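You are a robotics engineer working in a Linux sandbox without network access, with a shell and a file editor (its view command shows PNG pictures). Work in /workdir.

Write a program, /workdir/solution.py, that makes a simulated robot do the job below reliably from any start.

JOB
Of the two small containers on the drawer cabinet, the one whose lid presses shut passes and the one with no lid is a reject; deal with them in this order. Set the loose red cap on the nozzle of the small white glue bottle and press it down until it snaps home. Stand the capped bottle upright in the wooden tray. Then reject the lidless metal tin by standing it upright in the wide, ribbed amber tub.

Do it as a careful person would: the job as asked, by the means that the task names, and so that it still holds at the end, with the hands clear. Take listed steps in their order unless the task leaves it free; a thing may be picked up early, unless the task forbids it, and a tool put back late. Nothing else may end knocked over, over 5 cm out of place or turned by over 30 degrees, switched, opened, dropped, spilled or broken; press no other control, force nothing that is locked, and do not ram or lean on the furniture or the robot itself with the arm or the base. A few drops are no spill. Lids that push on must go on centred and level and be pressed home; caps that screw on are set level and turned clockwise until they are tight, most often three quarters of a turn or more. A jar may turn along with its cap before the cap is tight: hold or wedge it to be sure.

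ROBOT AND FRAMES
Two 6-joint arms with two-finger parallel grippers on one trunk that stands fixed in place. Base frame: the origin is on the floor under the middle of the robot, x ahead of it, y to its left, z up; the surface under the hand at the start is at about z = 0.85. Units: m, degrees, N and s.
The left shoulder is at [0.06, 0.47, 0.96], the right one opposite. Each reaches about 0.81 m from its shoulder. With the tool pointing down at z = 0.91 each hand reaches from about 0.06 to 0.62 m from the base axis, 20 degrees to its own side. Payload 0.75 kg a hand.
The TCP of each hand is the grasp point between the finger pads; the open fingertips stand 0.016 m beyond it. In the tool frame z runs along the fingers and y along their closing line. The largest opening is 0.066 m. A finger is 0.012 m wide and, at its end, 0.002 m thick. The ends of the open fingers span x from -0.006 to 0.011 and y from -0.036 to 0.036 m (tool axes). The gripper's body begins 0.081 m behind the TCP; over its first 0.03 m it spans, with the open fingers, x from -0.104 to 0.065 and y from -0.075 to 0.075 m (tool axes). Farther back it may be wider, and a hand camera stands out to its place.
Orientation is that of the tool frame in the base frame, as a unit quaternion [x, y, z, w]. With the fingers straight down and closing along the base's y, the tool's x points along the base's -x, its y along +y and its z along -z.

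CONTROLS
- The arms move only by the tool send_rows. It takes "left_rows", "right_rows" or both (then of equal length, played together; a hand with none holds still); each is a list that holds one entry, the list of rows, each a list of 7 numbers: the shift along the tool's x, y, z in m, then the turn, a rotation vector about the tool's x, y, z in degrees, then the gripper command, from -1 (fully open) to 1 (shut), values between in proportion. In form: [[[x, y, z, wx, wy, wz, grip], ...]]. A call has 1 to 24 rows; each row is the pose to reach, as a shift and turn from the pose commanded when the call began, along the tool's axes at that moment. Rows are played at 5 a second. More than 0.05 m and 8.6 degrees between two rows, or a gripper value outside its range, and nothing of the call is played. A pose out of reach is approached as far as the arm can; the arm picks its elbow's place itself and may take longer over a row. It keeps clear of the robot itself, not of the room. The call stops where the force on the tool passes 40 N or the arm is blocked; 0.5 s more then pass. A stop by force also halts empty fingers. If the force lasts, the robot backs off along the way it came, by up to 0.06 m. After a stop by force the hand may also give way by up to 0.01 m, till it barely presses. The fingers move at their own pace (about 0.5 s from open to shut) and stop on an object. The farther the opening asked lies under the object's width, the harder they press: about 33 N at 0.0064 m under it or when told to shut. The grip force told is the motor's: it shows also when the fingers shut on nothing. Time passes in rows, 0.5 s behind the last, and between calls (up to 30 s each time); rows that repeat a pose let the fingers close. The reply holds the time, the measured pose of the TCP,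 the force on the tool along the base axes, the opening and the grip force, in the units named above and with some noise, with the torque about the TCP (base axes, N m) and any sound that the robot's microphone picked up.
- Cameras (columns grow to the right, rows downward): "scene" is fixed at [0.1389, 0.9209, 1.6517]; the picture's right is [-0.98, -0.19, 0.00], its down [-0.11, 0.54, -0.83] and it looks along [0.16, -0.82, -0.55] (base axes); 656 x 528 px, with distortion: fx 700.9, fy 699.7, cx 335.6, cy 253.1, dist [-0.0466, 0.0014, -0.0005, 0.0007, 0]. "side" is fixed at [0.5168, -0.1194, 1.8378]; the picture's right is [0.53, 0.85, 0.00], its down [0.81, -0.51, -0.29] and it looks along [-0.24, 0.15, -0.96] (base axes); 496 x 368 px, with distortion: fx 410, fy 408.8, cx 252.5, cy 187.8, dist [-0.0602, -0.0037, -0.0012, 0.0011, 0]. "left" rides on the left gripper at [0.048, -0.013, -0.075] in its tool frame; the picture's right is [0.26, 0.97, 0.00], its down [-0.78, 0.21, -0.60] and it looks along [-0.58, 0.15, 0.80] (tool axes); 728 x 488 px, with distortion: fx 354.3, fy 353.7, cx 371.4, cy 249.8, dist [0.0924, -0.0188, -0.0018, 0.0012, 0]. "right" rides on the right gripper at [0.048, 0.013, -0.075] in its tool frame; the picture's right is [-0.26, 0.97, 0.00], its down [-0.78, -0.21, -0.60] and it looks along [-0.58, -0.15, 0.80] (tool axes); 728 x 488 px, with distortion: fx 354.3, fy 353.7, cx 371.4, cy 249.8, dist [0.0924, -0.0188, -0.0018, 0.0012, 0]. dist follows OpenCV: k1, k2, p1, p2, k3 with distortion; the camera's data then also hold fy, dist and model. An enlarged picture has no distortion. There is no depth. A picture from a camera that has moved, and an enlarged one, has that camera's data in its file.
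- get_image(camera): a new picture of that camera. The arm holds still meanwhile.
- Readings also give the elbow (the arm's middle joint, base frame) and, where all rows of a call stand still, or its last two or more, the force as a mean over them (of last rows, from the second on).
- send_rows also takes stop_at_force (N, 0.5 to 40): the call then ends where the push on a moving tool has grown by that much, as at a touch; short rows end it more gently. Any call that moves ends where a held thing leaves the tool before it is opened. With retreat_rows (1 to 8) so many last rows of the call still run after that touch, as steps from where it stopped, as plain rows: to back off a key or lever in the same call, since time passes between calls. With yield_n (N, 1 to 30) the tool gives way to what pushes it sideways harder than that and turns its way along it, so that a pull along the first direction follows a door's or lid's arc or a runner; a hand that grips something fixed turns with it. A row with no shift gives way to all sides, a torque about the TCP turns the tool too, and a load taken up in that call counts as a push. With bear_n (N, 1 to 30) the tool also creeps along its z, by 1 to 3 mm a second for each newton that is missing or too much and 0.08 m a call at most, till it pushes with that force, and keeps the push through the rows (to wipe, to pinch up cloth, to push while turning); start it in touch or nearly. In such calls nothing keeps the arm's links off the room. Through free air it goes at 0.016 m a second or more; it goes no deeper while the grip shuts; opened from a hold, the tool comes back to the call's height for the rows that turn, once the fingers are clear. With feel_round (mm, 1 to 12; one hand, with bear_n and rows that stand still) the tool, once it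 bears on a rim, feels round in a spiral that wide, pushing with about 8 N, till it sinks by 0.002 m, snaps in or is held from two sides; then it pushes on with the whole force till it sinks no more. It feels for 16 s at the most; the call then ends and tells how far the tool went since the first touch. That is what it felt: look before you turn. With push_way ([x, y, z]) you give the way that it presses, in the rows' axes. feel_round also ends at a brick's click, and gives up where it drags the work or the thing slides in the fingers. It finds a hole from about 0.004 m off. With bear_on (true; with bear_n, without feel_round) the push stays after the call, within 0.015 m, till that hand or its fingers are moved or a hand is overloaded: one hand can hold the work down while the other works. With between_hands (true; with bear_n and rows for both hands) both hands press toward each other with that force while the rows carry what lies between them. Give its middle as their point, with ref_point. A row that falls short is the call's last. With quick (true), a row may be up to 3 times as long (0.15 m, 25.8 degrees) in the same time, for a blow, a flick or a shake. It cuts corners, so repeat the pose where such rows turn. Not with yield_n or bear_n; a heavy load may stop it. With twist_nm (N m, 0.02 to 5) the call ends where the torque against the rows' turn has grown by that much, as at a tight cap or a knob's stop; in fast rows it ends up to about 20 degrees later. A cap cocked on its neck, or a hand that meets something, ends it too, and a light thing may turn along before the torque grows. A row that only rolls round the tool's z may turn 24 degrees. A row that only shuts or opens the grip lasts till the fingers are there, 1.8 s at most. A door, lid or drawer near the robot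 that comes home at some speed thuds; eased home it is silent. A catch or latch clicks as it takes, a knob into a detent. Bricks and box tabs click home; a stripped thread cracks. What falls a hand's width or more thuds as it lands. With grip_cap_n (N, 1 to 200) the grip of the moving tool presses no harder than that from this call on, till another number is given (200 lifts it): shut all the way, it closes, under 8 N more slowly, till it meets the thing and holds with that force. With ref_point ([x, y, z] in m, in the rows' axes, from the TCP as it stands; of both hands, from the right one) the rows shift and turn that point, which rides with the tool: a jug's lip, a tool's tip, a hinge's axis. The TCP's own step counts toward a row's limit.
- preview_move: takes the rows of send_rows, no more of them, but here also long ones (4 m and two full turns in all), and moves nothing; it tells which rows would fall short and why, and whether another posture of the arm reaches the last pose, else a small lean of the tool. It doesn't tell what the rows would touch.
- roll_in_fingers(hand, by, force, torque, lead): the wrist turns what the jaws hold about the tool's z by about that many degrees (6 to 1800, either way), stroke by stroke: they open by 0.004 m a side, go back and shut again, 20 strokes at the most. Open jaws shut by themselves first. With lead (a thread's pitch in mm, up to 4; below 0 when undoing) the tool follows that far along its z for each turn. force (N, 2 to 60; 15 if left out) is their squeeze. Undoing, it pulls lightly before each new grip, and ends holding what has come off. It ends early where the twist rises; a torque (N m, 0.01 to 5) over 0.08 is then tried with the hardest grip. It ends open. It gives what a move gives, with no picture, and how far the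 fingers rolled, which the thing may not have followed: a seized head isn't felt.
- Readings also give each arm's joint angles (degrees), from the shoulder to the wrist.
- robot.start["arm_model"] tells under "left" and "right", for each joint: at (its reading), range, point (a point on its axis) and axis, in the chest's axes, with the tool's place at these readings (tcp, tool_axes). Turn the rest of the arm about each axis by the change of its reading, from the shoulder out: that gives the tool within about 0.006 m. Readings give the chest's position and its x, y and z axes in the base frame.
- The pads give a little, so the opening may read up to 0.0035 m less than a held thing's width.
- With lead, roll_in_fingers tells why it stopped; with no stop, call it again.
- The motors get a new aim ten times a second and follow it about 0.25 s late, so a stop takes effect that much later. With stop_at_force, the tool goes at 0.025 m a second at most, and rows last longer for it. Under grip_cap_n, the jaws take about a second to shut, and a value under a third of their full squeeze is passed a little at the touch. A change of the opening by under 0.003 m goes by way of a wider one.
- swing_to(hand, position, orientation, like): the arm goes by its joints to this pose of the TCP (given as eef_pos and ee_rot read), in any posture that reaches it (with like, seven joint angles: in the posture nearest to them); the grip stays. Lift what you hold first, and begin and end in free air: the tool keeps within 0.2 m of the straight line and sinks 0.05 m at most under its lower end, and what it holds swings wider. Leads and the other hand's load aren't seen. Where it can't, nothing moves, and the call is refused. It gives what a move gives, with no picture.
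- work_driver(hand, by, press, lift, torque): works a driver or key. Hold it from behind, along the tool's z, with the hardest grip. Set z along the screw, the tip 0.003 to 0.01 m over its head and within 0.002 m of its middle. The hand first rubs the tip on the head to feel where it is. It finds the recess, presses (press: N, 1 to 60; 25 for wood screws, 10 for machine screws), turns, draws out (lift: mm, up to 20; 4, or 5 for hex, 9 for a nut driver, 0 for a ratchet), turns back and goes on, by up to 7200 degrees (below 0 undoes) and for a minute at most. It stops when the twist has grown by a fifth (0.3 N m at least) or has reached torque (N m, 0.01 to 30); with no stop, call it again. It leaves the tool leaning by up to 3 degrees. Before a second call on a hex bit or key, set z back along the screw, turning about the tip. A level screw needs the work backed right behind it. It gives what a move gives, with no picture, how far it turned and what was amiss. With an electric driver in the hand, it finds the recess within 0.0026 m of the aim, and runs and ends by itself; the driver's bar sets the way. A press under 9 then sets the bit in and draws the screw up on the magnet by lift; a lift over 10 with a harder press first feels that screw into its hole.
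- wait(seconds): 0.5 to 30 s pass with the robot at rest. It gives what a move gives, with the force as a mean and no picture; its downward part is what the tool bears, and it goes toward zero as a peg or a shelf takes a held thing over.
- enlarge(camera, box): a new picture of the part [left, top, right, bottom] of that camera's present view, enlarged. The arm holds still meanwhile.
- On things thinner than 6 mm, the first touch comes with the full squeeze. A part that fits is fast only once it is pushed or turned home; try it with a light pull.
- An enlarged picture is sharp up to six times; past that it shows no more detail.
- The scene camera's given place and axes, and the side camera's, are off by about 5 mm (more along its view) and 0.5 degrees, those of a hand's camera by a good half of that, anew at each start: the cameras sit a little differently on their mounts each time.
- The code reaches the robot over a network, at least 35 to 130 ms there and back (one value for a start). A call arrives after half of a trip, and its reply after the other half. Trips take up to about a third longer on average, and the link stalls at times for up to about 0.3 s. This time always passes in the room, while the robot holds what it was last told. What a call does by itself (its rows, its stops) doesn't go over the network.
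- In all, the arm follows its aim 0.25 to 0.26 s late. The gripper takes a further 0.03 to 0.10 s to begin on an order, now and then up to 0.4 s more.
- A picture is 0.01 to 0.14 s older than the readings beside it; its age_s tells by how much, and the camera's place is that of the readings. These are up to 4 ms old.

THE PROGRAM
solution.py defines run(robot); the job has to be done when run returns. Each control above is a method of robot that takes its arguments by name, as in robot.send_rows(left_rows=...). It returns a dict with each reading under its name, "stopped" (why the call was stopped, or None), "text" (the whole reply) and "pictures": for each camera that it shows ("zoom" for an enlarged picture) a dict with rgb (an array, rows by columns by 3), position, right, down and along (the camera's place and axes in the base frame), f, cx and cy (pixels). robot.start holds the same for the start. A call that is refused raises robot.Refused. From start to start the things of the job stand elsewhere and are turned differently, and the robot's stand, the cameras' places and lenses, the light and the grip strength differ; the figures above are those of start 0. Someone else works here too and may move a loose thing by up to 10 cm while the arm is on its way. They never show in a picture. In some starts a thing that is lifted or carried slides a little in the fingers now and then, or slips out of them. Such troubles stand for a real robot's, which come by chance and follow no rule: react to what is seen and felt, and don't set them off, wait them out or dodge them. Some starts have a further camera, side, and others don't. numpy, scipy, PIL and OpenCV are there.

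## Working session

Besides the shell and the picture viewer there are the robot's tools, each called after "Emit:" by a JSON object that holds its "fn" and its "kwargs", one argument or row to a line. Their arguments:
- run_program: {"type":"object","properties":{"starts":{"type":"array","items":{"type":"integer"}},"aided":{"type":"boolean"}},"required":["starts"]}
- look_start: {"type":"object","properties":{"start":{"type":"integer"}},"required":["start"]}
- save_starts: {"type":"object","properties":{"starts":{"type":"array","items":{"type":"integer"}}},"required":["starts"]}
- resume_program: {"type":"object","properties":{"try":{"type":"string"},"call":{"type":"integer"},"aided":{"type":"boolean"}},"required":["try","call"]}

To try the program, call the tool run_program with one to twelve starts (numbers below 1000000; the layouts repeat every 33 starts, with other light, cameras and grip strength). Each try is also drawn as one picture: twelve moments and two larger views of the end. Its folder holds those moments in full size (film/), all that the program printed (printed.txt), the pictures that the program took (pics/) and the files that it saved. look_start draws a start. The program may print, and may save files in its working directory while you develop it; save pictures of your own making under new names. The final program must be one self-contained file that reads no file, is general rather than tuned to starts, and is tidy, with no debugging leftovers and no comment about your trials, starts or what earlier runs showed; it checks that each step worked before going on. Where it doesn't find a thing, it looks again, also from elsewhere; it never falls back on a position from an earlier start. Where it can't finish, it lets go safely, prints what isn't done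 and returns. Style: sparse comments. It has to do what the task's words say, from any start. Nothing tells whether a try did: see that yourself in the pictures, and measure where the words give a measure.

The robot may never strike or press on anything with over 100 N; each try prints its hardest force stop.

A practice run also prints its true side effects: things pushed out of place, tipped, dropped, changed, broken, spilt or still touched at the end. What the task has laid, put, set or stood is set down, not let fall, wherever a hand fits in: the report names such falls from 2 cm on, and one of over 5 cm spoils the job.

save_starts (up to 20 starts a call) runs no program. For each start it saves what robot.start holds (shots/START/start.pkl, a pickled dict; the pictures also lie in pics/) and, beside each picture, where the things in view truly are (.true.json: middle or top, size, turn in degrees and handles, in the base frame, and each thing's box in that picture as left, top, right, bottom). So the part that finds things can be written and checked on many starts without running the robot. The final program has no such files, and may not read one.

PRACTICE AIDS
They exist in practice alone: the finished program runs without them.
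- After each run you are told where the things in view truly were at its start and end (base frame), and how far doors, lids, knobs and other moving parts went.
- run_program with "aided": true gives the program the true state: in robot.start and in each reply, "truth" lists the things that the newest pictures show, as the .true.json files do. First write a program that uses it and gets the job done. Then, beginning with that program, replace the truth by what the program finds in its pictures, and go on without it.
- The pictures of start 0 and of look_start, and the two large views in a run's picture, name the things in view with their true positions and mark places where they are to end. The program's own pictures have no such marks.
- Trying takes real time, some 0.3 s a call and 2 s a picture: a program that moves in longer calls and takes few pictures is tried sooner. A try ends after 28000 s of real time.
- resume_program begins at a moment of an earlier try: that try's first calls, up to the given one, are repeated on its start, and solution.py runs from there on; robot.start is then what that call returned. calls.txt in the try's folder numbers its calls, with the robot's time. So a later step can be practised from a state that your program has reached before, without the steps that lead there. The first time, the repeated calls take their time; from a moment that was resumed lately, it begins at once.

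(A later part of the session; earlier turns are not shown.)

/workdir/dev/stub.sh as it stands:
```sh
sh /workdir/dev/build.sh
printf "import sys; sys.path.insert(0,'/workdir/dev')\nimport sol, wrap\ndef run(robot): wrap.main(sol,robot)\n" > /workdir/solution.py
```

```bash
cd /workdir && cat src/h_plan.py
```

```text
# ---------------------------------------------------------------- planning

class Grip:
    """A way to hold a thing: a point of it lies at pad (tool x, z), and the tool leans by tilt from its axis."""

    def __init__(self, point, pad, tilt, width, opening, cost, squeeze=200):
        R = pointing(0, tilt)
        self.held = Pose(np.array(point) - R @ [pad[0], 0, pad[1]], R).inv()
        self.width, self.opening, self.cost, self.squeeze = width, opening, cost, squeeze


def pinch(side, tilt):
    """A grip on the tin's wall, with the part of the fingers that lies below the rim centred on it."""
    back, front = np.tan(np.radians(abs(tilt) + 17)), 0.0104 * np.cos(np.radians(tilt))
    depth = min(0.02, (0.034 - front) / back)
    bulge = (depth * back + front) ** 2 / (8 * TIN.radius)
    corner = (np.copysign(0.5, tilt) * (depth * back - front), side * (0.0313 - bulge / 2), TIN.height - depth)
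    return Grip(corner, (0.0026 + np.copysign(0.0052, tilt), 0.016), tilt, bulge + 0.001, 0.026,
                0.0001 * abs(tilt) + 0.001 * max(abs(tilt) - 42, 0))


def grips(thing):
    shape = thing.shape
    if thing.upright:
        tilts = range(0 if shape is TIN else 10, 56, 5)
    else:
        tilts = [s * t for s in (-1, 1) for t in ((45, 50, 55) if shape is TIN else range(45, 131, 10))]
    if shape is TIN:
        return [pinch(side, tilt) for side in (-1, 1) for tilt in tilts]
    cost = lambda tilt: 0.00015 * abs(abs(tilt) - (15 if thing.upright else 60))
    if shape is BOTTLE:
        return [Grip((0, 0, 0.0745), (0.0026, 0.011), tilt, 0.0135, 0.03, cost(tilt), 20) for tilt in tilts]
    if shape is CAP and not thing.upright:
        beyond = lambda a: (0.0045 - 0.0052 * abs(np.cos(a))) / abs(np.sin(a))
        return [Grip((0, 0, 0.015), (0.0026, 0.016 - beyond(np.radians(tilt))), tilt, 0.012, 0.022, cost(tilt)) for tilt in tilts]
    return [Grip((0, 0, shape.height - 0.008), (0.0026, 0.009), tilt, 0.012, 0.03, cost(tilt)) for tilt in tilts]


class Aim:
    """Where a thing is to go: (cost, pose) spots, reached from rise above. It may lean so many degrees there,
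    and the fingers may come close to the things meant."""

    def __init__(self, spots, rise=0.04, lean=0, meant=()):
        self.spots, self.rise, self.lean, self.meant = spots, rise, lean, list(meant)


def bearing(hand, point):
    way = point - shoulder(hand)
    return np.degrees(np.arctan2(way[1], way[0]))


def way_out(tool):
    return unit(UP - tool.axis)


def awkwardness(hand, tool):
    """How poorly the arm takes this pose, in metres of clearance that avoiding it is worth."""
    joints = inverse(hand, tool)
    if joints is None:
        return 1.0
    spare = np.minimum(joints - JOINT_LOW, JOINT_HIGH - joints).min()
    return (2 * max(stretch(hand, tool) - REACH + 0.012, 0) + 0.002 * max(16 - joints[4], 0) + 0.004 * max(10 - spare, 0)
            + 0.00004 * abs(joints[3]) + 0.00002 * abs(joints[5]) + 0.0002 * max(abs(joints[5]) - 80, 0))


def watching(hand, point, tilt, distance, swing=0):
    """The tool pose from which the hand's camera sees the point just ahead of the fingertips."""
    R = pointing(bearing(hand, point) + swing, tilt)
    eye = np.array([0.048, 0.013 * SIDE[hand], -0.075])
    return Pose(point - R @ (eye + distance * unit(np.array([-0.42, -0.12 * SIDE[hand], 0.9]))), R)


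def parked(hand):
    return Pose([0.15, -0.24 * SIDE[hand], 1.1], pointing(30 * SIDE[hand], 15))


class Planner:
    ROOM = 0.022

    def __init__(self, rig):
        self.rig = rig

    def load(self, arm):
        return [t for t in self.rig.known() if t.arm is arm]

    def clearance(self, arm, tool, opening, meant=(), load=()):
        """Least distance from the hand, its arm and its load to anything; fingers and load may touch what is meant."""
        joints = inverse(arm.hand, tool)
        if joints is None or (joints < JOINT_LOW).any() or (joints > JOINT_HIGH).any():
            return -1.0
        fingers, body = map(tool, hand_points(arm.hand, round(opening, 3)))
        near = np.vstack([fingers] + [(tool * thing.local)(thing.shape.hull()) for thing in load])
        centres, radii = arm_balls(arm.hand, joints)
        gaps = [body[:, 2].min() - TABLE, (centres[:, 2] - radii)[5:].min() - TABLE,
                (near[:, 2].min() - TABLE) * (4 if meant else 1),
                self.rig.off_neighbour(np.vstack([body, near])).min(), (self.rig.off_neighbour(centres) - radii).min()]
        for thing in self.rig.known():
            if thing.arm is not arm:
                inside = thing.pose.inv()
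                gaps.append(thing.shape.distance(inside(body)).min())
                gaps.append((thing.shape.distance(inside(centres)) - radii).min())
                if thing not in meant:
                    gaps.append(thing.shape.distance(inside(near)).min())
        return min(gaps)

    def apart(self, arm, tool):
        """Least distance from the hand to the other arm."""
        other = self.rig.other(arm)
        balls, sizes = arm_balls(other.hand, other.joints)
        balls = np.vstack([balls, other.tool([[0, 0, -0.01], [0, 0, -0.05], [-0.02, 0, -0.11]])])
        points = tool(np.vstack(hand_points(arm.hand, round(arm.opening, 3)))[::4])
        return (np.linalg.norm(points[:, None] - balls, axis=2) - np.r_[sizes, 0.04, 0.06, 0.1]).min() - 0.015

    def best(self, options, room, least):
        """Of (cost, poses) options with the least clearance or more, the best one's worth and first pose."""
        best = (-np.inf, None)
        for cost, poses in sorted(options, key=lambda option: option[0]):
            if self.ROOM - cost <= best[0]:
                break
            gap = self.ROOM
            for tool in poses:
                gap = min(gap, room(tool))
                if gap < least or gap - cost <= best[0]:
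                    break
            else:
                best = (gap - cost, poses[0])
        return best

    def stance(self, arm, thing, held, opening, aim, spare=0.0):
        """The worth and tool pose of the best way to have the thing, held thus, at the aim."""
        options, hand = [], arm.hand
        for extra, spot in aim.spots:
            for a in np.radians(np.arange(0, 360, 10)):
                tool = spot * Pose((0, 0, 0), rot_z(a)) * held.inv()
                excess = stretch(hand, tool) - REACH + 1.5 * spare
                if tool.axis[2] > 0.05 or excess > 0.003 + 0.003 * aim.lean:
                    continue
                if aim.lean and excess > 0:
                    tool = within_reach(hand, tool, tool.p)
                cost = extra + awkwardness(hand, tool) + 0.3 * max(excess, 0)
                if cost < 0.09:
                    raised = within_reach(hand, tool.shifted(aim.rise * UP), spot.p + aim.rise * UP)
                    cost = max(cost, extra + awkwardness(hand, raised) - 0.024) + 0.0006 * angle(tool.axis, raised.axis)
                    options.append((cost, [tool, tool.shifted(0.04 * way_out(tool)), raised]))
        return self.best(options, lambda tool: self.clearance(arm, tool, opening, [thing] + aim.meant), 0.001 + spare)

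    def choose(self, thing, aim):
        """The arm, grip and stance that serve best both to pick the thing and to bring it to the aim, or None."""
        best = (-np.inf, None)
        for grip in sorted(grips(thing), key=lambda grip: grip.cost):
            for arm in self.rig.arms.values():
                if self.ROOM - grip.cost > best[0]:
                    worth, tool = self.stance(arm, thing, grip.held, grip.opening, Aim([(0, thing.pose)]), 0.003)
                    if worth - grip.cost > best[0]:
                        there = self.stance(arm, thing, grip.held, grip.width + 0.018, aim, 0.004)[0]
                        worth = 0.75 * min(worth, there) + 0.25 * max(worth, there) - grip.cost
                        best = max(best, (worth, (arm, grip, tool)), key=lambda option: option[0])
        self.rig.note("choose", thing.shape.name, best[0], *(best[1] and (best[1][0].hand, angle(best[1][1].held.axis, -UP), inverse(best[1][0].hand, best[1][2])) or ()))
        return best[1]

    def lookout(self, arm, point, distances=(0.26, 0.32), tilts=(0, 15, 30), ignored=()):
        """A clear pose from which the hand's camera sees the point, or None."""
        things = [(t.shape, t.pose) for t in self.rig.known() if t not in ignored]
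        options = []
        for distance in distances:
            for tilt in tilts:
                for swing in (0, -30, 30, -60, 60):
                    tool = watching(arm.hand, point, tilt, distance, swing)
                    covered = hidden(point[None], (tool * self.rig.cameras[arm.hand].local).p, things)[0]
                    options.append((awkwardness(arm.hand, tool) + 0.05 * (distance - distances[0]) + 0.015 * covered
                                    + 0.0001 * abs(tilt - tilts[0]), [tool]))
        room = lambda tool: min(self.clearance(arm, tool, arm.opening) - 0.015, self.apart(arm, tool))
        worth, tool = self.best(options, room, 0.003)
        return tool if worth > 0 else None

    def leg(self, arm, start, goal):
        foot = next((thing.local.p for thing in self.load(arm)), np.zeros(3))
        return [within_reach(arm.hand, tool, tool(foot)) for tool in straight(start, goal)]

    def route(self, arm, goal):
        """Legs of a clear way to the goal: straight if it can be, else over the things."""
        start, load = arm.tool, self.load(arm)
        room = lambda tool: min(self.clearance(arm, tool, arm.opening, (), load), self.apart(arm, tool))
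        ends = [(end.p, room(end)) for end in (start, within_reach(arm.hand, goal, goal.p))]
        best = (-np.inf, None)
        for neutral in (False, True):
            for height in (0, 0.96, 0.99, 1.02, 1.05, 1.075, 1.1, 1.13):
                a, b = (end.shifted(max(height - end.p[2], 0) * UP) for end in (start, goal))
                between = (a.p + b.p) / 2
                stops = [start, a] + [Pose(between, pointing(bearing(arm.hand, between), 10))] * neutral + [b, goal]
                legs = [self.leg(arm, p, q) for p, q in zip(stops, stops[1:]) if p.gap(q)[0] > 1e-6 or p.gap(q)[1] > 1e-3]
                poses = [start] + [tool for leg in legs for tool in leg]
                joints = [inverse(arm.hand, tool) for tool in poses]
                if any(q is None for q in joints) or np.abs(np.diff(joints, axis=0)).max(initial=0) > 25:
                    continue
                spare = min(room(tool) - min(self.ROOM, *(gap - 0.002 + 0.15 * np.linalg.norm(tool.p - p) for p, gap in ends))
                            for tool in poses)
                if spare >= 0:
                    return legs
                best = max(best, (spare, legs), key=lambda option: option[0])
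        if best[0] < -0.014:
            raise Trouble("there is no clear way")
        return best[1]

    def travel(self, arm, goal):
        for leg in self.route(arm, goal):
            arm.follow(leg, 0.014 if self.load(arm) else 0.02)

    def make_way(self, arm):
        """Park the other hand, unless it holds something."""
        other = self.rig.other(arm)
        if not self.load(other) and other.tool.gap(parked(other.hand))[0] > 0.04:
            self.travel(other, parked(other.hand))

    def slide(self, arm, goal, pace=0.008, learn=True):
        arm.follow(self.leg(arm, arm.tool, goal), pace, learn)

    def settle(self, arm, goal, within):
        for _ in range(5):
            if np.linalg.norm((goal.p - arm.tool.p) * [1, 1, 0.6]) < within and arm.tool.gap(goal)[1] < 0.7:
                break
            self.slide(arm, goal, 0.006)
```

```bash
cd /workdir && cat src/i_job.py; cat dev/wrap.py
```

```text
# ---------------------------------------------------------------- finding things

class Lookout:
    def __init__(self, rig, plan):
        self.rig, self.plan = rig, plan

    def survey(self):
        rig = self.rig
        views = {camera: View(rig.robot.start["pictures"][name]) for name, camera in rig.cameras.items()}
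        for camera, view in views.items():
            if camera.arm:
                rig.calibrate(camera, view)
                camera.arm.anchor()
            rig.masked(view, camera)
        scene = rig.cameras["scene"]
        rig.bench = find_bench(views[scene])
        for thing in rig.things:
            fit = rig.seek(views[scene], scene, thing, rig.bench, BENCH_HALF)
            if fit.merit > 0.3:
                rig.adopt(views[scene], scene, thing, fit)
        for camera, view in views.items():
            for thing in rig.known():
                if camera is not scene and rig.in_sight(view, camera, thing):
                    rig.confirm(view, camera, thing)
        for camera in views:
            for tilt in (15, 0, 30):
                if camera.arm and not camera.calibrated:
                    self.plan.travel(camera.arm, Pose([0.33, -0.2 * SIDE[camera.name], 1.1], pointing(0, tilt)))
                    view = rig.view(camera)
                    view.open = view.frame
                    rig.calibrate(camera, view)

    def viewpoints(self, point, roam):
        """The cameras as they stand, then the empty hands taken to places from which they see more."""
        rig, plan = self.rig, self.plan
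        yield from rig.cameras.values()
        places = [point, *(rig.bench + block((-0.17, 0.02), (0.19, 0, -0.19), (0,)))]
        for place in places if roam else ():
            for arm in sorted(rig.arms.values(), key=lambda arm: np.linalg.norm(shoulder(arm.hand) - place)):
                if not plan.load(arm):
                    plan.make_way(arm)
                    tool = plan.lookout(arm, np.r_[place[:2], TABLE], (0.36, 0.42))
                    if tool:
                        plan.travel(arm, tool)
                        yield rig.cameras[arm.hand]
                        yield rig.cameras["scene"]
                        break

    def spot(self, view, camera, thing, middle, spread, lying):
        """Search this picture for the thing, and take what an enlarged one bears out."""
        rig = self.rig
        fit = rig.seek(view, camera, thing, middle, spread, lying)
        if fit.merit > 0.3:
            rig.put(thing, fit.pose, 0.01)
            closer = rig.view(camera, [thing])
            fit = rig.seek(closer, camera, thing, fit.pose(thing.pivot), 0.02, lying)
            if fit.support > 0.6 and fit.merit > 0.4:
                rig.adopt(closer, camera, thing, fit)
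                return True
            thing.local = None
        return False

    def locate(self, thing, roam=True):
        """Search for a thing that is not where it was; says whether it is found."""
        rig = self.rig
        rig.lose(thing)
        areas = [(rig.bench, BENCH_HALF)] if thing.last is None else [(thing.last, 0.13), (rig.bench, BENCH_HALF)]
        for count, camera in enumerate(self.viewpoints(areas[0][0], roam)):
            view = rig.view(camera)
            may_lie = thing not in (rig.tub, rig.tray) and (thing.fallen or count >= len(rig.cameras))
            for area in areas if roam else areas[:1]:
                if any(self.spot(view, camera, thing, *area, lying) for lying in (False, True)[:1 + may_lie]):
                    return True
        return False

    def verify(self, thing, first=None):
        """Whether a camera shows the thing where it is expected; None if none has it in sight."""
        rig, verdict = self.rig, None
        for camera in sorted(rig.cameras.values(), key=lambda camera: camera is not first):
            if rig.would_see(camera, thing):
                if rig.look(camera, [thing]).get(thing):
                    return True
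                verdict = False
        return verdict

    def expect(self, thing, first=None):
        if self.verify(thing, first) is False:
            if not thing.arm:
                self.rig.lose(thing)
            raise Trouble(f"the {thing.shape.name} is not where it was")

    def keep_track(self, camera):
        """Look over everything in sight, and find again what has been moved."""
        rig = self.rig
        for thing, there in rig.look(camera).items():
            if not there and not thing.arm and not self.verify(thing, camera):
                old, plain = thing.pose, any(rig.would_see(c, thing, 0.7) for c in rig.cameras.values())
                if not self.locate(thing, roam=False):
                    if plain:
                        raise Trouble(f"the {thing.shape.name} is not where it was")
                    rig.put(thing, old, 0.02)


# ---------------------------------------------------------------- handling things

class Hands:
    def __init__(self, rig, plan, eyes):
        self.rig, self.plan, self.eyes = rig, plan, eyes

    def inside(self, thing, box, drop=0.0):
        step = 0.035 if box.shape is TRAY else 0.01
        offsets = [p for p in block(*[np.arange(-3, 4) * step] * 2, (0,)) if box.shape.margin(p) > thing.shape.radius + 0.012]
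        spots = [(0.002 * np.linalg.norm(p) / step, Pose(box.pose(p + (box.shape.floor + drop) * UP))) for p in offsets]
        return Aim(spots, 0.028 + box.shape.height - box.shape.floor - drop, 12)

    def free_spots(self, thing, attitudes=(np.eye(3),)):
        """Clear places on the bench, the roomiest and nearest first."""
        rig, shape, spots = self.rig, thing.shape, []
        for R in attitudes:
            for x, y, z in rig.bench + block(np.arange(-0.21, 0.03, 0.03), np.arange(-0.24, 0.25, 0.03), (0,)):
                middle = np.array([x, y, z + (shape.height / 2 if R[2, 2] > 0.7 else shape.radius)])
                spot = Pose(middle - R @ thing.pivot, R)
                hull = spot(shape.hull())
                room = min(other.distance(pose.inv()(hull)).min() for other, pose in rig.others(thing))
                if room > 0.012 and rig.on_bench(hull).min() > 0.025:
                    spots.append((0.02 * np.linalg.norm(middle - thing.middle) + 0.25 * max(0.06 - room, 0), spot))
        return sorted(spots, key=lambda spot: spot[0])

    def pick(self, thing, arm, grip, stance):
        rig, plan, eyes, camera = self.rig, self.plan, self.eyes, self.rig.cameras[arm.hand]
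        planned = thing.pose

        def goal(back):
            tool = stance.turned(align(planned.axis, thing.pose.axis), planned.p).shifted(thing.pose.p - planned.p)
            return tool.shifted(back * way_out(tool))

        plan.make_way(arm)
        if abs(arm.opening - FULL_OPEN) > 0.003:
            arm.set_opening(FULL_OPEN)
        for back in (0.13, 0.06):
            plan.travel(arm, goal(back))
            eyes.keep_track(camera)
            eyes.expect(thing, camera)
            if np.linalg.norm(thing.pose.p - planned.p) > 0.025:
                raise Trouble(f"the {thing.shape.name} has been moved")
        arm.set_opening(grip.opening)
        for back, within in ((0.025, 0.003), (0, 0.001)):
            if plan.clearance(arm, goal(0), grip.opening, [thing]) < 0:
                raise Trouble(f"there is no room at the {thing.shape.name}")
            for _ in range(4):
                plan.settle(arm, goal(back), within)
                eyes.expect(thing, camera)
                if arm.tool.gap(goal(back))[0] < 1.8 * within:
                    break
        arm.set_opening(0, grip_cap_n=grip.squeeze)
        rig.note("grip", arm.opening, grip.width, arm.squeeze)
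        if not max(grip.width - 0.005, 0.0009) < arm.opening < grip.width + 0.004:
            raise Trouble(f"the grip on the {thing.shape.name} has failed")
        rig.take(thing, arm)
        plan.slide(arm, arm.tool.shifted(0.02 * UP), 0.006, learn=False)
        eyes.expect(thing, camera)

    def way_to(self, thing, aims):
        """The first aim that the held thing can reach, with the stance there."""
        for aim in aims:
            worth, stance = self.plan.stance(thing.arm, thing, thing.local, thing.arm.opening + 0.016, aim)
            self.rig.note("way_to", worth)
            if stance:
                return aim, stance
        return None, None

    def holding(self, thing, stance, pose):
        """The tool pose, headed like the stance, that has the held thing's foot and axis as in this pose."""
        now = stance * thing.local
        return stance.turned(align(now.axis, pose.axis), now.p).shifted(pose.p - now.p)

    def set_down(self, thing, aims, box=None):
        """Set the held thing down at the first aim that it can reach; aims is called anew as things move."""
        plan, eyes, arm = self.plan, self.eyes, thing.arm
        camera = self.rig.cameras[arm.hand]
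        plan.make_way(arm)
        for turn_ in range(5):
            aim, stance = self.way_to(thing, aims())
            if not stance:
                raise Trouble(f"there is no way to set the {thing.shape.name} down")
            spot = stance * thing.local
            goal = lambda height: self.holding(thing, stance, spot.shifted(height * UP))
            if turn_ and np.linalg.norm((thing.pose.p - spot.p)[:2]) < 0.012 and arm.tool.gap(stance)[1] < 30:
                break
            plan.travel(arm, goal(aim.rise))
            eyes.expect(thing, camera)
            eyes.keep_track(camera)
            if box:
                eyes.expect(box, camera)
        for height in (aim.rise - 0.008, 0.012):
            plan.slide(arm, goal(height))
            eyes.expect(thing, camera)
        self.touch_down(thing, goal)

    def touch_down(self, thing, goal):
        """Lower the thing till the arm is held up by it or the hand has no more room, and let go."""
        arm, rig = thing.arm, self.rig
        try:
            for depth in (0.002, 0.005, 0.009, 0.013, 0.018, 0.024, 0.03):
                if depth > 0.002 and self.plan.clearance(arm, goal(-depth), arm.opening, [thing]) < -0.001:
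                    break
                self.plan.slide(arm, goal(-depth), 0.005, learn=False)
                rig.note("down", depth, (arm.tool.p - goal(0).p) * 1e3, arm.force)
                if depth > 0.002 and arm.tool.p[2] - goal(-depth).p[2] > 0.002:
                    break
        except Stopped:
            if arm.tool.p[2] - goal(0).p[2] > 0.003:
                raise
        self.release(thing)

    def release(self, thing):
        arm, pose = thing.arm, thing.pose
        arm.set_opening(arm.opening + 0.016, grip_cap_n=200)
        self.rig.put(thing, pose, 0.008)
        self.plan.slide(arm, arm.tool.shifted(0.05 * way_out(arm.tool)), learn=False)

    def put_aside(self, thing):
        lying = [pointing(yaw, 90) for yaw in range(0, 360, 45)]
        self.set_down(thing, lambda: [Aim(self.free_spots(thing)[:12], 0.028), Aim(self.free_spots(thing, lying)[:24], 0.028)])

    def shift(self, thing, serves):
        """Move a thing to a clear place on the bench from which the job can go on."""
        plan, here = self.plan, thing.local
        for attitudes in [[np.eye(3)]] + [[pointing(yaw, 90)] for yaw in range(0, 360, 45) if not thing.upright]:
            spots = self.free_spots(thing, attitudes)
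            for _, spot in spots[:3] + spots[3:30:9]:
                aims = lambda: [Aim([(0, spot)], 0.028)]
                choice = plan.choose(thing, aims()[0])
                thing.local = spot
                good = choice and serves()
                thing.local = here
                if good:
                    self.pick(thing, *choice)
                    self.set_down(thing, aims)
                    return True
        return False


# ---------------------------------------------------------------- the job

class Job:
    def __init__(self, robot):
        self.rig = Rig(robot)
        self.plan = Planner(self.rig)
        self.eyes = Lookout(self.rig, self.plan)
        self.hands = Hands(self.rig, self.plan, self.eyes)

    def seat(self):
        """Where the cap's mouth is in the bottle's frame."""
        return self.rig.bottle.pose.inv()(self.rig.cap.pose.p)

    def nozzle(self):
        return Aim([(0, Pose(self.rig.bottle.pose([0, 0, SEAT])))], 0.05, meant=[self.rig.bottle])

    def watch_capping(self, arm):
        rig, own, seen = self.rig, self.rig.cameras[arm.hand], False
        self.eyes.expect(rig.cap, own)
        for camera in rig.cameras.values():
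            if camera.name != "side" and rig.would_see(camera, rig.bottle):
                seen |= rig.look(camera, [rig.bottle] + [rig.cap] * (camera is not own)).get(rig.bottle, False)
        rig.note("seat", self.seat() * 1e3, angle(rig.cap.pose.axis, UP))
        if not seen:
            self.eyes.expect(rig.bottle, own)

    def fetch_cap(self):
        rig, hands = self.rig, self.hands
        choose = lambda: self.plan.choose(rig.cap, self.nozzle())
        if not rig.bottle.upright:
            if not hands.shift(rig.bottle, lambda: rig.bottle.upright):
                raise Trouble("there is no way to stand the bottle up")
        elif choice := choose():
            hands.pick(rig.cap, *choice)
        elif not hands.shift(rig.cap, choose) and not hands.shift(rig.bottle, choose):
            raise Trouble("there is no way to bring the cap to the nozzle")

    def cap_bottle(self):
        rig, plan, eyes, hands = self.rig, self.plan, self.eyes, self.hands
        cap, bottle = rig.cap, rig.bottle
        if not cap.arm:
            return self.fetch_cap()
        arm, helper, aimed = cap.arm, rig.other(cap.arm), bottle.pose.p
        stance = bottle.upright and hands.way_to(cap, [self.nozzle()])[1]
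        if not stance:
            return hands.put_aside(cap)
        goal = lambda height: hands.holding(cap, stance, Pose(bottle.pose([0, 0, height])))

        def steady():
            if np.linalg.norm(bottle.pose.p - aimed) > 0.025 or not bottle.upright:
                raise Trouble("the bottle has been moved")

        plan.make_way(arm)
        plan.travel(arm, goal(BOTTLE.height + 0.035))
        eyes.keep_track(rig.cameras[arm.hand])
        steady()
        tool = plan.lookout(helper, bottle.pose([0, 0, 0.075]), tilts=(35, 20, 45), ignored=[bottle, cap])
        if tool:
            plan.travel(helper, tool)
            eyes.keep_track(rig.cameras[helper.hand])
        self.watch_capping(arm)
        for _ in range(5):
            steady()
            plan.settle(arm, goal(BOTTLE.height + 0.006), 0.0007)
            self.watch_capping(arm)
            if np.linalg.norm(self.seat()[:2]) < 0.0012 and angle(cap.pose.axis, UP) < 2:
                break
        steady()
        rig.heard = ""
        try:
            self.press(arm, goal)
        finally:
            if "snap" in rig.heard:
                self.join(arm)
        self.pull(arm)

    def press(self, arm, goal):
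        """Thread the cap over the nozzle, then bear on it harder and harder till it snaps."""
        rig = self.rig
        for height in (BOTTLE.height - 0.007, SEAT + 0.006, SEAT - 0.002):
            self.plan.slide(arm, goal(height), 0.004, learn=False)
            rig.note("press", height, self.seat() * 1e3, arm.force, rig.heard)
            if "snap" in rig.heard or self.seat()[2] > height + 0.005:
                return
        for force in (3, 6, 10, 15):
            arm.follow([goal(min(self.seat()[2], SEAT) - 0.002)], 0.004, push=-force * UP)
            rig.note("press", force, self.seat() * 1e3, arm.force, rig.heard)
            if "snap" in rig.heard or abs(self.seat()[2] - SEAT + 0.001) > 0.005 or np.linalg.norm(self.seat()[:2]) > 0.003:
                return

    def hang(self, arm):
        """Take the bottle as hanging from the held cap."""
        rig = self.rig
        rig.bottle.local, rig.bottle.arm = rig.cap.local * Pose((0, 0, -SEAT)), arm
        rig.filter.reset(rig.bottle.slot, freedom(0.002, 2))

    def join(self, arm):
        rig = self.rig
        self.hang(arm)
        rig.bottle.reshape(CAPPED)
        rig.things.remove(rig.cap)

    def pull(self, arm):
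        """Lift the cap; if it is home the bottle comes along."""
        rig, bottle = self.rig, self.rig.bottle
        self.plan.slide(arm, arm.tool.shifted(0.028 * UP), 0.005, learn=False)
        if bottle.shape is not CAPPED:
            if self.eyes.verify(bottle, rig.cameras[arm.hand]) is not False and self.seat()[2] > SEAT + 0.012:
                raise Trouble("the cap has not snapped home")
            resting = bottle.pose
            self.hang(arm)
            if not self.eyes.verify(bottle, rig.cameras[arm.hand]) or self.seat()[2] > SEAT + 0.006:
                rig.put(bottle, resting, 0.005)
                raise Trouble("the cap has not snapped home")
            self.join(arm)
        self.eyes.expect(bottle, rig.cameras[arm.hand])

    def deliver(self, thing, box):
        hands = self.hands
        aims = lambda: [hands.inside(thing, box, drop) for drop in (0, 0.008, 0.016)]
        choose = lambda: next(filter(None, (self.plan.choose(thing, aim) for aim in aims())), None)
        if thing.arm and hands.way_to(thing, aims()[:1])[1]:
            pass
        elif thing.arm:
            return hands.put_aside(thing)
        elif choice := choose():
            hands.pick(thing, *choice)
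        elif hands.shift(thing, choose):
            return
        else:
            raise Trouble(f"there is no way to bring the {thing.shape.name} to the {box.shape.name}")
        hands.set_down(thing, aims, box)
        self.eyes.expect(thing)

    def stands_in(self, thing, box):
        return (thing.local and box.local and not thing.arm and thing.upright
                and box.shape.margin(box.pose.inv()(thing.pose.p)) > 0.7 * thing.shape.radius)

    def to_do(self):
        rig = self.rig
        steps = [("the cap is not on the bottle", rig.bottle.shape is CAPPED, self.cap_bottle),
                 ("the bottle is not in the tray", self.stands_in(rig.bottle, rig.tray), lambda: self.deliver(rig.bottle, rig.tray)),
                 ("the tin is not in the tub", self.stands_in(rig.tin, rig.tub), lambda: self.deliver(rig.tin, rig.tub))]
        return [(lack, step) for lack, done, step in steps if not done]

    def recover(self):
        """Get the hands clear of whatever they do not hold."""
        rig, plan = self.rig, self.plan
        for arm in rig.arms.values():
            for thing in plan.load(arm):
                if arm.opening < 0.0009 or not self.eyes.verify(thing, rig.cameras[arm.hand]):
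                    rig.lose(thing)
            if not plan.load(arm) and arm.opening < 0.018:
                arm.set_opening(arm.opening + 0.018, grip_cap_n=200)
            if arm.tool.p[2] < 1.0:
                plan.slide(arm, arm.tool.shifted(0.04 * (UP if plan.load(arm) else way_out(arm.tool))), learn=False)

    def withdraw(self):
        for arm in self.rig.arms.values():
            for thing in self.plan.load(arm):
                self.hands.put_aside(thing)
        for arm in self.rig.arms.values():
            self.plan.make_way(arm)

    def advance(self):
        """Take the next step; says whether the job is seen to be done."""
        rig = self.rig
        for thing in rig.things:
            if not thing.local and not self.eyes.locate(thing):
                raise Trouble(f"the {thing.shape.name} is not to be found")
        if self.to_do():
            self.to_do()[0][1]()
            return False
        self.withdraw()
        for thing in rig.things:
            self.eyes.expect(thing)
        return not self.to_do()

    def persist(self, step, tries):
        """Repeat a step till it is done, recovering from troubles, unless one of them keeps coming back."""
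        troubles, troubled = [], False
        for _ in range(tries):
            try:
                if troubled:
                    troubled = False
                    self.recover()
                if step() is not False:
                    return True
            except (Trouble, self.rig.robot.Refused) as trouble:
                print("Trouble:", trouble)
                troubles, troubled = troubles + [str(trouble)], True
                if troubles.count(str(trouble)) > 4:
                    break
        return False

    def do(self):
        self.persist(self.eyes.survey, 3)
        if not self.persist(self.advance, 40):
            self.persist(lambda: (self.recover(), self.withdraw()), 4)
            for lack in [lack for lack, _ in self.to_do()] or ["the result could not be checked"]:
                print("Not done:", lack)


def run(robot):
    Job(robot).do()
"""dev-only: logging wrapper and traces."""
import pickle, time, sys, os, numpy as np, cv2, traceback
np.set_printoptions(precision=1,suppress=True,linewidth=220)
NAMES={'cap':'nozzle cap','bottle':'labelled thin-glue bottle','tin':'swab tin','tub':'amber glue tub','tray':'wooden tray'}
OUT=[None]; FITS=[]
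def say(*a,loud=False):
    print(*a,file=OUT[0],flush=True)
    if loud: sys.__stdout__.write(' '.join(map(str,a))+'\n') if sys.stdout is None else REAL(*a)
REAL=print
class Log:
    def __init__(s,robot): s.r=robot; s.log=[('start',{},robot.start,{})]; s.start=robot.start; s.Refused=robot.Refused; s.truth={}; s.keep(robot.start)
    def keep(s,r):
        for t in r.get('truth',[]):
            if 'centre' in t:
                old=s.truth.get(t['name']); s.truth[t['name']]=t
    def __getattr__(s,n):
        def f(**k):
            try: out=getattr(s.r,n)(**k)
            except s.Refused as e: say('REFUSED',n,e,loud=True); raise
            s.log.append((n,k,out,{})); s.keep(out)
            if out.get('stopped'): say(f'[{len(s.log)-1}] STOPPED',out['stopped'],loud=True)
            if out.get('heard'): say(f'[{len(s.log)-1}] SOUND',out['heard'],loud=True)
            return out
        return f
    def save(s):
        for n,k,o,_ in s.log[1:]:
            for p in (o.get('pictures') or {}).values(): p['jpg']=cv2.imencode('.jpg',p.pop('rgb'),[cv2.IMWRITE_JPEG_QUALITY,97,cv2.IMWRITE_JPEG_SAMPLING_FACTOR,cv2.IMWRITE_JPEG_SAMPLING_FACTOR_444])[1]
        pickle.dump(s.log,open('log.pkl','wb')); pickle.dump(FITS,open('fits.pkl','wb'))
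    def true(s,name): return s.truth.get(NAMES[name])
def install(S):
    os.makedirs('tr',exist_ok=True); FITS.clear(); OUT[0]=open('log.txt','w')
    def trace(rig,view,camera,thing,fit):
        n=len(rig.robot.log)-1
        if fit.pose is None or fit.pull is None: say(f'   [{n}] {camera.name} {thing.shape.name} none'); return
        s=f'   [{n}] {camera.name} f{view.f:.0f} {thing.shape.name} s{fit.support:.2f} c{fit.colour:.2f} v{fit.seen:.2f}'
        if thing.local:
            miss,noise=S.measurement(view,thing,fit); say(s,'miss',miss[:3]*1e3,np.degrees(miss[3:]),f'z{rig.surprise(view,camera,thing,fit):.1f}')
        else: say(s,'at',fit.pose(thing.pivot)*1e3,fit.pose.axis)
        if fit.support>.5: FITS.append(dict(i=n,cam=camera.name,name=thing.shape.name,capped=thing.shape is S.CAPPED,held=bool(thing.arm),pose=(fit.pose.p,fit.pose.R),exp=(thing.pose.p,thing.pose.R) if thing.local else None,vpose=(view.pose.p,view.pose.R),open=cv2.imencode('.png',view.open)[1],others=[(s.name,p.p,p.R) for s,p in rig.others(thing)],f=view.f,sup=fit.support,seen=fit.seen))
        if getattr(view,'_im',None) is None:
            view._im=view.rgb.copy(); m=view.open<1; view._im[m]=view._im[m]//2+np.array([0,0,70],np.uint8)
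        for pose,col in ((thing.pose if thing.local else None,(255,255,0)),(fit.pose,(0,255,0))):
            if pose is not None:
                for u,v in S.outline(view,thing.shape,pose,rig.others(thing))[1]: cv2.circle(view._im,(int(u*16),int(v*16)),16,col,-1,cv2.LINE_AA,4)
        cv2.imwrite(f'tr/{n:03d}_{camera.name}.jpg',view._im[...,::-1])
    S.Rig.trace=trace
    def note(rig,*a):
        say(f'[{len(rig.robot.log)-1}]',*[round(float(x),4) if isinstance(x,(float,np.floating)) else x for x in a])
    S.Rig.note=note
    def errs(rig): return ' '.join(f"{t.shape.name}{(t.middle-rig.robot.true(t.shape.name)['centre'])*1e3}" for t in rig.known() if rig.robot.true(t.shape.name))
    for cls,name in [(c,n) for c in (S.Job,S.Hands,S.Lookout) for n in vars(c) if n in ('survey','locate','pick','set_down','cap_bottle','recover','release','shift','pull')]:
        def deco(fn,name):
            def g(job,*a,**k):
                tag=name+' '+(a[0].shape.name if a and hasattr(a[0],'shape') else '')
                say(f'[{len(job.rig.robot.log)-1}] >> {tag} t={time.process_time():.0f}')
                r=fn(job,*a,**k); say(f'[{len(job.rig.robot.log)-1}] << {tag}',r,errs(job.rig)); return r
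            return g
        setattr(cls,name,deco(getattr(cls,name),name))
def main(S,robot,body=None):
    robot=Log(robot); install(S)
    S.print=lambda *a: say(f'[{len(robot.log)-1}]',*a,loud=True)
    try: (body or S.run)(robot)
    except Exception: say(traceback.format_exc()[-1200:],loud=True)
    finally: robot.save()
```

```bash
cd /workdir && export OMP_NUM_THREADS=1 && cat dev/t_tray2.py dev/t_sv2.py dev/t_off.py dev/common.py dev/lg.sh dev/tk.py dev/sh.py; sh dev/stub.sh; time python dev/t_sv2.py $(seq 0 22)
```

```text
from viz import *
D=[]
for s in range(0,23):
    r=start(s); t=truth(s)['wooden tray']; p=Pose([*t['centre'][:2],.85],rot_z(np.radians(t['yaw']-90))); others=[(SH[n],tpose(truth(s),n)) for n in ('tub','bottle')]
    for cam in ('scene','right'):
        v=mkview(r,cam) if cam!='right' else View(r['pictures'][cam])
        if cam=='right':
            for part in hand_parts('right',.066)[:2]: v.hide(rpose(r,'right')(part),.003)
        dbt=freedom([.02,.02,.012],[3,3,5]) if cam=='right' else freedom([.02,.02,.004],[.3,.3,5])
        best=max((refine(v,TRAY,p.shifted([a,b,0]),dbt,.015,others) for a in (-.012,0,.012) for b in (-.012,0,.012)),key=lambda f:f.support)
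        D.append((v,best.pose,dbt,others)); print(f'{best.support:.2f}',end=' ')
print()
def sc(): return np.mean([refine(v,TRAY,p,d,.004,o).support for v,p,d,o in D]).round(3)
print(sc())
for k,vals in (('wall',(.006,.007,.008,.01)),('height',(.048,.052)),('half',[np.array([.085,.105])+d for d in (-.002,-.001,.001)])):
    old=getattr(TRAY,k)
    for x in vals: setattr(TRAY,k,x); print(k,x*1e3,sc())
    setattr(TRAY,k,old)
from viz import *; import wrap,time,sol,sys,os
sol.Arm.anchor=lambda s:None; sol.Planner.travel=lambda *a:1/0
class R: pass
def one(s):
    log=[]
    def trace(rig,view,camera,thing,fit):
        z=rig.surprise(view,camera,thing,fit) if thing.local and fit.support else 0
        if fit.support<.62 or z>3: log.append(f'{camera.name[:2]}:{thing.shape.name} {fit.support:.2f} z{z:.0f}')
    sol.Rig.trace=trace
    r=R(); r.start=start(s); r.Refused=Exception; t=time.time(); job=Job(r); rig=job.rig
    try: job.eyes.survey()
    except ZeroDivisionError: log.append('uncal')
    e=np.array([(x.pose.p-tpose(truth(s),x.shape.name).p)[:2] for x in rig.known()])*1e3; m=np.median(e,0)
    return f"{s} {time.time()-t:.0f}s {np.linalg.norm(m):.0f} {np.linalg.norm(e-m,axis=1).round().astype(int)} "+', '.join(log)
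from multiprocessing import Pool
for l in Pool(2).imap(one,map(int,sys.argv[1:])): print(l)
from viz import *; import wrap,time,sol,sys,os
os.makedirs('/tmp/off',exist_ok=True); os.chdir('/tmp/off'); wrap.install(sol); sol.Arm.anchor=lambda s:None; sol.Planner.travel=lambda *a:1/0
np.set_printoptions(precision=0,suppress=True)
class R: pass
def one(s):
    out=[]
    sol.Rig.note=lambda s,*a: out.append(' '.join(' '.join(str(round(float(x),4) if isinstance(x,(float,np.floating)) else x).split()) for x in a[1:]))
    r=R(); r.start=start(s); r.Refused=Exception; t=time.time()
    job=Job(wrap.Log(r)); rig=job.rig
    try: job.eyes.survey()
    except ZeroDivisionError: out.append('uncal')
    for x in rig.things:
        if not x.local: out.append('no '+x.shape.name); rig.put(x,tpose(truth(s),x.shape.name),.01)
        elif np.linalg.norm((x.pose.p-tpose(truth(s),x.shape.name).p)[:2])>.02: out.append('BAD '+x.shape.name)
    job.plan.choose(rig.cap,job.nozzle())
    rig.lose(rig.cap); rig.lose(rig.bottle)
    for d in (0,.008,.016):
        if job.plan.choose(rig.tin,job.hands.inside(rig.tin,rig.tub,d)): break
    return f"{s} {time.time()-t:.0f}s "+' | '.join(out)
from multiprocessing import Pool
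for l in Pool(2).imap(one,map(int,sys.argv[1:])): print(l)
import json, pickle, glob, os, numpy as np, cv2
def start(s): return pickle.load(open(f'/workdir/shots/{s}/start.pkl','rb'))
def truth(s):
    T={}
    for f in glob.glob(f'/workdir/shots/{s}/pics/*.true.json'):
        for t in json.load(open(f))['things']:
            T[t['name']+('_top' if 'top' in t else '')]=t
    return T
def starts(): return sorted(int(os.path.basename(p)) for p in glob.glob('/workdir/shots/*'))
def sheet(ims,cols,name,w=None):
    if w: ims=[cv2.resize(i,(w,int(i.shape[0]*w/i.shape[1])),interpolation=cv2.INTER_AREA if w<i.shape[1] else cv2.INTER_CUBIC) for i in ims]
    H=max(i.shape[0] for i in ims); W=max(i.shape[1] for i in ims)
    rows=(len(ims)+cols-1)//cols
    S=np.zeros((rows*H,cols*W,3),np.uint8)
    for k,i in enumerate(ims): S[k//cols*H:k//cols*H+i.shape[0],k%cols*W:k%cols*W+i.shape[1]]=i
    cv2.imwrite(name,S[...,::-1])
def runpics(run):
    L=pickle.load(open(glob.glob(f'/workdir/runs/{run}*/log.pkl')[0],'rb'))
    return [(i,c,p) for i,(n,k,r,note) in enumerate(L) for c,p in r.get('pictures',{}).items()]
# lg.sh RUN from to : log lines between call numbers
f=$(ls -d /workdir/runs/$1* | tail -1)/log.txt
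awk -v a=$2 -v b=$3 '{ if (match($0,/\[[0-9]+\]/)) n=substr($0,RSTART+1,RLENGTH-2)+0; if (n>=a && n<=b) print }' $f | sed 's/  */ /g' | cut -c1-${4:-135}
"""tk.py RUN name [from to]: truth track of a thing (changes only) with the tool"""
from viz import *; import sys
N={'cap':'nozzle cap','bottle':'labelled thin-glue bottle','tin':'swab tin','tub':'amber glue tub','tray':'wooden tray'}
L=pickle.load(open(sorted(glob.glob(f'/workdir/runs/{sys.argv[1]}*/log.pkl'),key=len)[0],'rb')); a,b=map(int,sys.argv[3:5]) if len(sys.argv)>3 else (0,9999); last={}
for i,(n,k,o,_) in enumerate(L):
    T=tdict(o.get('truth',[])); s=''
    for name in sys.argv[2].split(','):
        t=T.get(N[name])
        if t and (t['centre'],t['tilt'])!=last.get(name): last[name]=(t['centre'],t['tilt']); s+=f" {name} {' '.join(str(round(c*1e3)) for c in t['centre'])} t{t['tilt']}"
    if s and a<=i<=b: print(i,s,end=' |')
print()
import sys,glob,cv2; sys.path.insert(0,'/workdir/dev')
from common import sheet
run=sorted(glob.glob(f'/workdir/runs/{sys.argv[1]}*'))[-1]; out=sys.argv[2]; ids=sys.argv[3:]
w=int(ids.pop()[1:]) if ids[-1][0]=='w' else 660
ims=[]
for i in ids:
    f=glob.glob(f'{run}/tr/{int(i):03d}_*')[0]; im=cv2.imread(f)[...,::-1].copy(); cv2.putText(im,f.split('/')[-1][:-4],(5,22),0,.8,(0,255,255),2); ims.append(im)
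sheet(ims,min(len(ims),max(2,1980//w) if len(ims)>4 else 2),f'/workdir/v/{out}.png',w)
0 16s 1 [1 1 1 1 0] 
1 17s 4 [0 3 0 1 1] ri:tub 0.00 z0
2 20s 5 [0 3 0 0 1] 
3 14s 1 [0 2 0 0 1] 
4 17s 1 [0 4 0 2 0] 
5 21s 2 [1 5 0 0 1] uncal
6 18s 4 [2 4 1 1 2] 
7 15s 3 [1 1 0 0 0] si:tin 0.62 z1
8 16s 2 [ 0 10  1  1  0] ri:bottle 0.87 z3
9 17s 4 [0 1 0 2 0] si:bottle 0.58 z2
10 16s 6 [1 2 0 2 1] 
11 14s 3 [0 2 1 0 1] si:tray 0.99 z4
12 17s 8 [1 6 1 0 0] 
13 11s 4 [0 4 1 0 0] 
14 13s 5 [1 6 1 0 0] si:tray 0.99 z3, ri:cap 0.22 z1
15 19s 4 [1 2 1 1 0] 
16 18s 1 [1 3 0 1 0] si:tray 0.85 z3
17 12s 4 [2 2 0 1 0] si:bottle 0.91 z4
18 15s 3 [1 2 1 2 0] 
19 17s 1 [0 3 1 0 0] 
20 16s 2 [0 2 1 1 0] si:bottle 0.79 z3, ri:tub 0.00 z0
21 21s 5 [0 4 1 1 1] si:bottle 0.88 z3
22 22s 6 [6 5 1 1 1] le:bottle 0.61 z4
real	3m19.325s
user	6m0.968s
sys	0m5.897s
```

Emit:
{"fn": "run_program", "kwargs": {
  "starts": [6,7],
  "aided": true
}}

```text
start 6: the program ran to its end; ended at 360 s after 150 calls; force stops 0; side effects: none; picture: runs/015_start6/film.png
truly, at the start (base frame, m): labelled thin-glue bottle middle [0.46, 0.107, 0.902], turned -11.0 degrees; wooden tray top [0.53, -0.119, 0.858], turned 88.0 degrees; swab tin middle [0.408, 0.227, 0.9], turned 104.0 degrees; wax tub top [0.623, 0.109, 0.862], turned 96.0 degrees; nozzle cap middle [0.41, 0.121, 0.862], turned 90.0 degrees; wooden tray middle [0.53, -0.119, 0.875], turned 90.0 degrees; lid middle [0.53, 0.47, 1.033], turned -100.0 degrees; amber glue tub middle [0.623, 0.109, 0.907], turned 96.0 degrees; wood-glue bottle middle [0.53, 0.47, 0.944], turned -100.0 degrees
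truly, at the end (base frame, m): labelled thin-glue bottle middle [0.531, -0.114, 0.91], turned -27.0 degrees; wooden tray top [0.53, -0.119, 0.858], turned 88.0 degrees; swab tin middle [0.626, 0.137, 0.912], turned 97.0 degrees; wax tub top [0.623, 0.109, 0.862], turned 96.0 degrees; nozzle cap middle [0.531, -0.114, 0.953], turned 14.0 degrees; lid middle [0.53, 0.47, 1.033], turned -100.0 degrees
truly, parts that move: top abrasives cabinet drawer slides from 0 (shut) to 385 (open) mm: 0 at the start, 0 to 0 on the way, 0 at the end; second abrasives cabinet drawer slides from 0 (shut) to 385 (open) mm: 0 at the start, 0 to 0 on the way, 0 at the end
[45] SOUND snap

start 7: the program ran to its end; ended at 254 s after 112 calls; force stops 2, the hardest at 40 N; side effects: none; picture: runs/015_start7/film.png
truly, at the start (base frame, m): labelled thin-glue bottle middle [0.487, -0.097, 0.902], turned 87.0 degrees; wooden tray top [0.535, -0.24, 0.858], turned 88.0 degrees; swab tin middle [0.445, 0.098, 0.9], turned 129.0 degrees; wax tub top [0.673, 0.077, 0.862], turned -131.0 degrees; nozzle cap middle [0.415, 0.0, 0.862], turned 90.0 degrees; lid middle [0.48, 0.42, 1.033], turned -100.0 degrees; wood-glue bottle middle [0.48, 0.42, 0.944], turned -100.0 degrees
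truly, at the end (base frame, m): labelled thin-glue bottle middle [0.538, -0.239, 0.91], turned 78.0 degrees; wooden tray top [0.535, -0.24, 0.858], turned 88.0 degrees; swab tin middle [0.676, 0.105, 0.912], turned 137.0 degrees; wax tub top [0.673, 0.077, 0.862], turned -131.0 degrees; lid middle [0.48, 0.42, 1.033], turned -100.0 degrees; wood-glue bottle middle [0.48, 0.42, 0.944], turned -100.0 degrees; nozzle cap middle [0.538, -0.239, 0.953], turned 70.0 degrees
truly, parts that move: top abrasives cabinet drawer slides from 0 (shut) to 385 (open) mm: 0 at the start, 0 to 0 on the way, 0 at the end; second abrasives cabinet drawer slides from 0 (shut) to 385 (open) mm: 0 at the start, 0 to 0 on the way, 0 at the end
[44] SOUND snap
[84] STOPPED stopped in row 6 (left hand): the force on the tool passed its limit at 40 N (the readings are from after the stop); the commanded pose is now the measured one
[85] Trouble: stopped in row 6 (left hand): the force on the tool passed its limit at 40 N (the readings are from after the stop); the commanded pose is now the measured one
[91] STOPPED stopped in row 8 (left hand): the force on the tool passed its limit at 40 N (the readings are from after the stop); the commanded pose is now the measured one
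[92] Trouble: stopped in row 8 (left hand): the force on the tool passed its limit at 40 N (the readings are from after the stop); the commanded pose is now the measured one
```

```bash
cd /workdir && sh dev/lg.sh 015_start7 66 112 170; cat runs/015_start7/calls.txt | sed -n 78,100p | cut -c1-200
```

```text
 [66] left f354 tub s0.68 c0.99 v0.62 miss [-8.4 5.2 2.3] [0.6 0.5 8.1] z0.8
 [66] left f354 tray s0.86 c0.59 v0.98 miss [ 0.1 -3. -2.2] [ 0.3 -0.3 0.1] z0.5
 [66] left f354 bottle s0.79 c0.78 v1.00 miss [-1.4 1.7 1.2] [-0.1 0.2 1.2] z0.3
 [67] scene f4555 tin s0.94 c0.94 v1.00 miss [-1.4 -5.7 4.2] [-0.3 0.2 -5.5] z1.2
 [69] left f354 tub s0.71 c0.85 v0.38 miss [-7.8 2. 1.7] [-0.1 0.4 -2.1] z0.6
 [69] left f354 tray s0.87 c0.52 v0.87 miss [ 1.4 -4.4 -0.8] [ 0.1 -0.2 -0.1] z0.6
 [69] left f354 tin s0.89 c0.94 v0.40 miss [ 2.2 -2.1 -0.7] [-0.1 0.2 0. ] z0.9
 [69] left f354 bottle s0.78 c0.66 v0.96 miss [-0.8 -1.1 0. ] [-1.7 -0.8 0.8] z0.8
 [70] left f488 tin s0.89 c0.93 v0.41 miss [ 1. -0.8 -1.5] [-0. 0. 0.] z0.4
 [73] left f400 tin s0.96 c1.00 v0.53 miss [ 1.1 -1.1 -1.6] [ 0.1 0.1 -0. ] z0.6
 [76] left f366 tin s0.89 c0.93 v0.52 miss [ 0.8 -0.6 -0.6] [-0.1 -0.4 0. ] z0.5
 [78] left f365 tin s0.87 c0.93 v0.53 miss [ 0.5 -0.4 -0.6] [-0.1 -0.3 0. ] z0.4
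[79] grip 0.0038 0.0055 32.4
 [81] left f366 tin s0.95 c0.83 v0.47 miss [ 4.8 -5.7 0.2] [ 0.2 -2.3 -0. ] z5.1
[81] << pick tin None tub[2.6 1.5 0.5] tray[ 2. 1. -0.] tin[-1.2 1.8 1.9] bottle[1.6 0.2 1.6]
[81] >> set_down tin t=71
[81] way_to -0.0013
[84] STOPPED stopped in row 6 (left hand): the force on the tool passed its limit at 40 N (the readings are from after the stop); the commanded pose is now the measured o
[85] Trouble: stopped in row 6 (left hand): the force on the tool passed its limit at 40 N (the readings are from after the stop); the commanded pose is now the measured 
[85] >> recover t=73
 [86] left f365 tin s0.99 c0.61 v0.48 miss [ 3.4 -1.1 -2.2] [-0.5 0.4 -0.1] z1.4
[86] << recover None tub[2.6 1.5 0.5] tray[ 2. 1. -0.] tin[-0.7 3. -0.3] bottle[1.6 0.2 1.6]
[86] way_to -0.0013
[86] >> set_down tin t=74
[86] way_to -0.0013
 [88] left f365 tin s0.99 c0.48 v0.48 miss [ 2.4 -0.7 -1.5] [-0.1 0.3 -0. ] z1.0
 [89] left f354 tin s0.99 c0.58 v0.47 miss [ 1.8 -0.5 -1.1] [-0.1 0.2 -0. ] z0.7
 [90] scene f3286 tub s0.73 c0.99 v0.95 miss [-1.1 -1.3 1.4] [ 0. 0.1 -7. ] z0.2
[90] way_to -0.0002
[91] STOPPED stopped in row 8 (left hand): the force on the tool passed its limit at 40 N (the readings are from after the stop); the commanded pose is now the measured o
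[92] Trouble: stopped in row 8 (left hand): the force on the tool passed its limit at 40 N (the readings are from after the stop); the commanded pose is now the measured 
[92] >> recover t=79
 [93] left f365 tin s0.99 c0.55 v0.48 miss [ 1.5 -0.6 -0.9] [-0.1 0. -0. ] z0.6
[93] << recover None tub[2.6 1.6 0.5] tray[ 2. 1. -0.] tin[-0.3 3.3 -0.8] bottle[1.6 0.2 1.6]
[93] way_to 0.0
[93] >> set_down tin t=80
[93] way_to 0.0
 [95] left f365 tin s0.99 c0.53 v0.48 miss [ 1.3 -0.6 -0.8] [-0.1 0. -0. ] z0.6
 [96] left f354 tin s0.99 c0.56 v0.47 miss [ 1.1 -0.5 -0.6] [-0.1 0. -0. ] z0.5
 [97] scene f3348 tub s0.75 c0.98 v0.95 miss [-1.1 -1.4 1.4] [ 0. 0.1 -1.9] z0.2
[97] way_to 0.0003
 [99] left f365 tin s1.00 c0.49 v0.48 miss [ 1. -0.5 -0.6] [-0.2 -0. -0. ] z0.5
 [101] left f365 tin s0.74 c0.89 v0.26 miss [ 1.6 -0.9 -0.3] [-0.8 -1.4 0. ] z1.4
[102] down 0.002 [-0.1 -0.2 -1. ] [ 19.8 -12.4 4.1]
[103] down 0.005 [-0.2 -0.2 -0.1] [-26. 14.7 -6.4]
[103] >> release tin t=87
[105] << release tin None tub[2.6 1.6 0.5] tray[ 2. 1. -0.] tin[-0.3 3.3 0. ] bottle[1.6 0.2 1.6]
[105] << set_down tin None tub[2.6 1.6 0.5] tray[ 2. 1. -0.] tin[-0.3 3.3 0. ] bottle[1.6 0.2 1.6]
 [106] scene f4545 tin s0.96 c0.74 v0.70 miss [-1.6 -9.1 4.9] [-0.3 0.3 0. ] z0.7
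 [109] scene f3348 tub s0.75 c0.91 v1.00 miss [-0.9 -1.2 1.2] [0. 0.1 0.6] z0.1
 [110] scene f2298 tray s0.67 c0.88 v1.00 miss [ 1.6 1.2 -3.2] [ 0.2 -1.6 0.1] z0.8
 [111] scene f4550 tin s0.93 c0.79 v0.74 miss [-3.5 -5.5 5.5] [ 0.5 -0.2 -0. ] z0.7
 [112] scene f4568 bottle s0.79 c0.80 v1.00 miss [-1.8 -2.3 4. ] [ 0. 0.1 -4. ] z0.4
78 186.5 s enlarge
79 188.2 s send_rows
80 190.6 s send_rows
81 190.8 s enlarge
82 196.6 s send_rows
83 201.4 s send_rows
84 203.0 s send_rows
85 203.8 s swing_to
86 203.9 s enlarge
87 207.2 s send_rows
88 207.3 s enlarge
89 207.7 s get_image
90 208.3 s enlarge
91 214.3 s send_rows
92 215.1 s swing_to
93 215.2 s enlarge
94 218.6 s send_rows
95 218.7 s enlarge
96 219.2 s get_image
97 219.7 s enlarge
98 225.5 s send_rows
99 225.7 s enlarge
100 230.4 s send_rows
```

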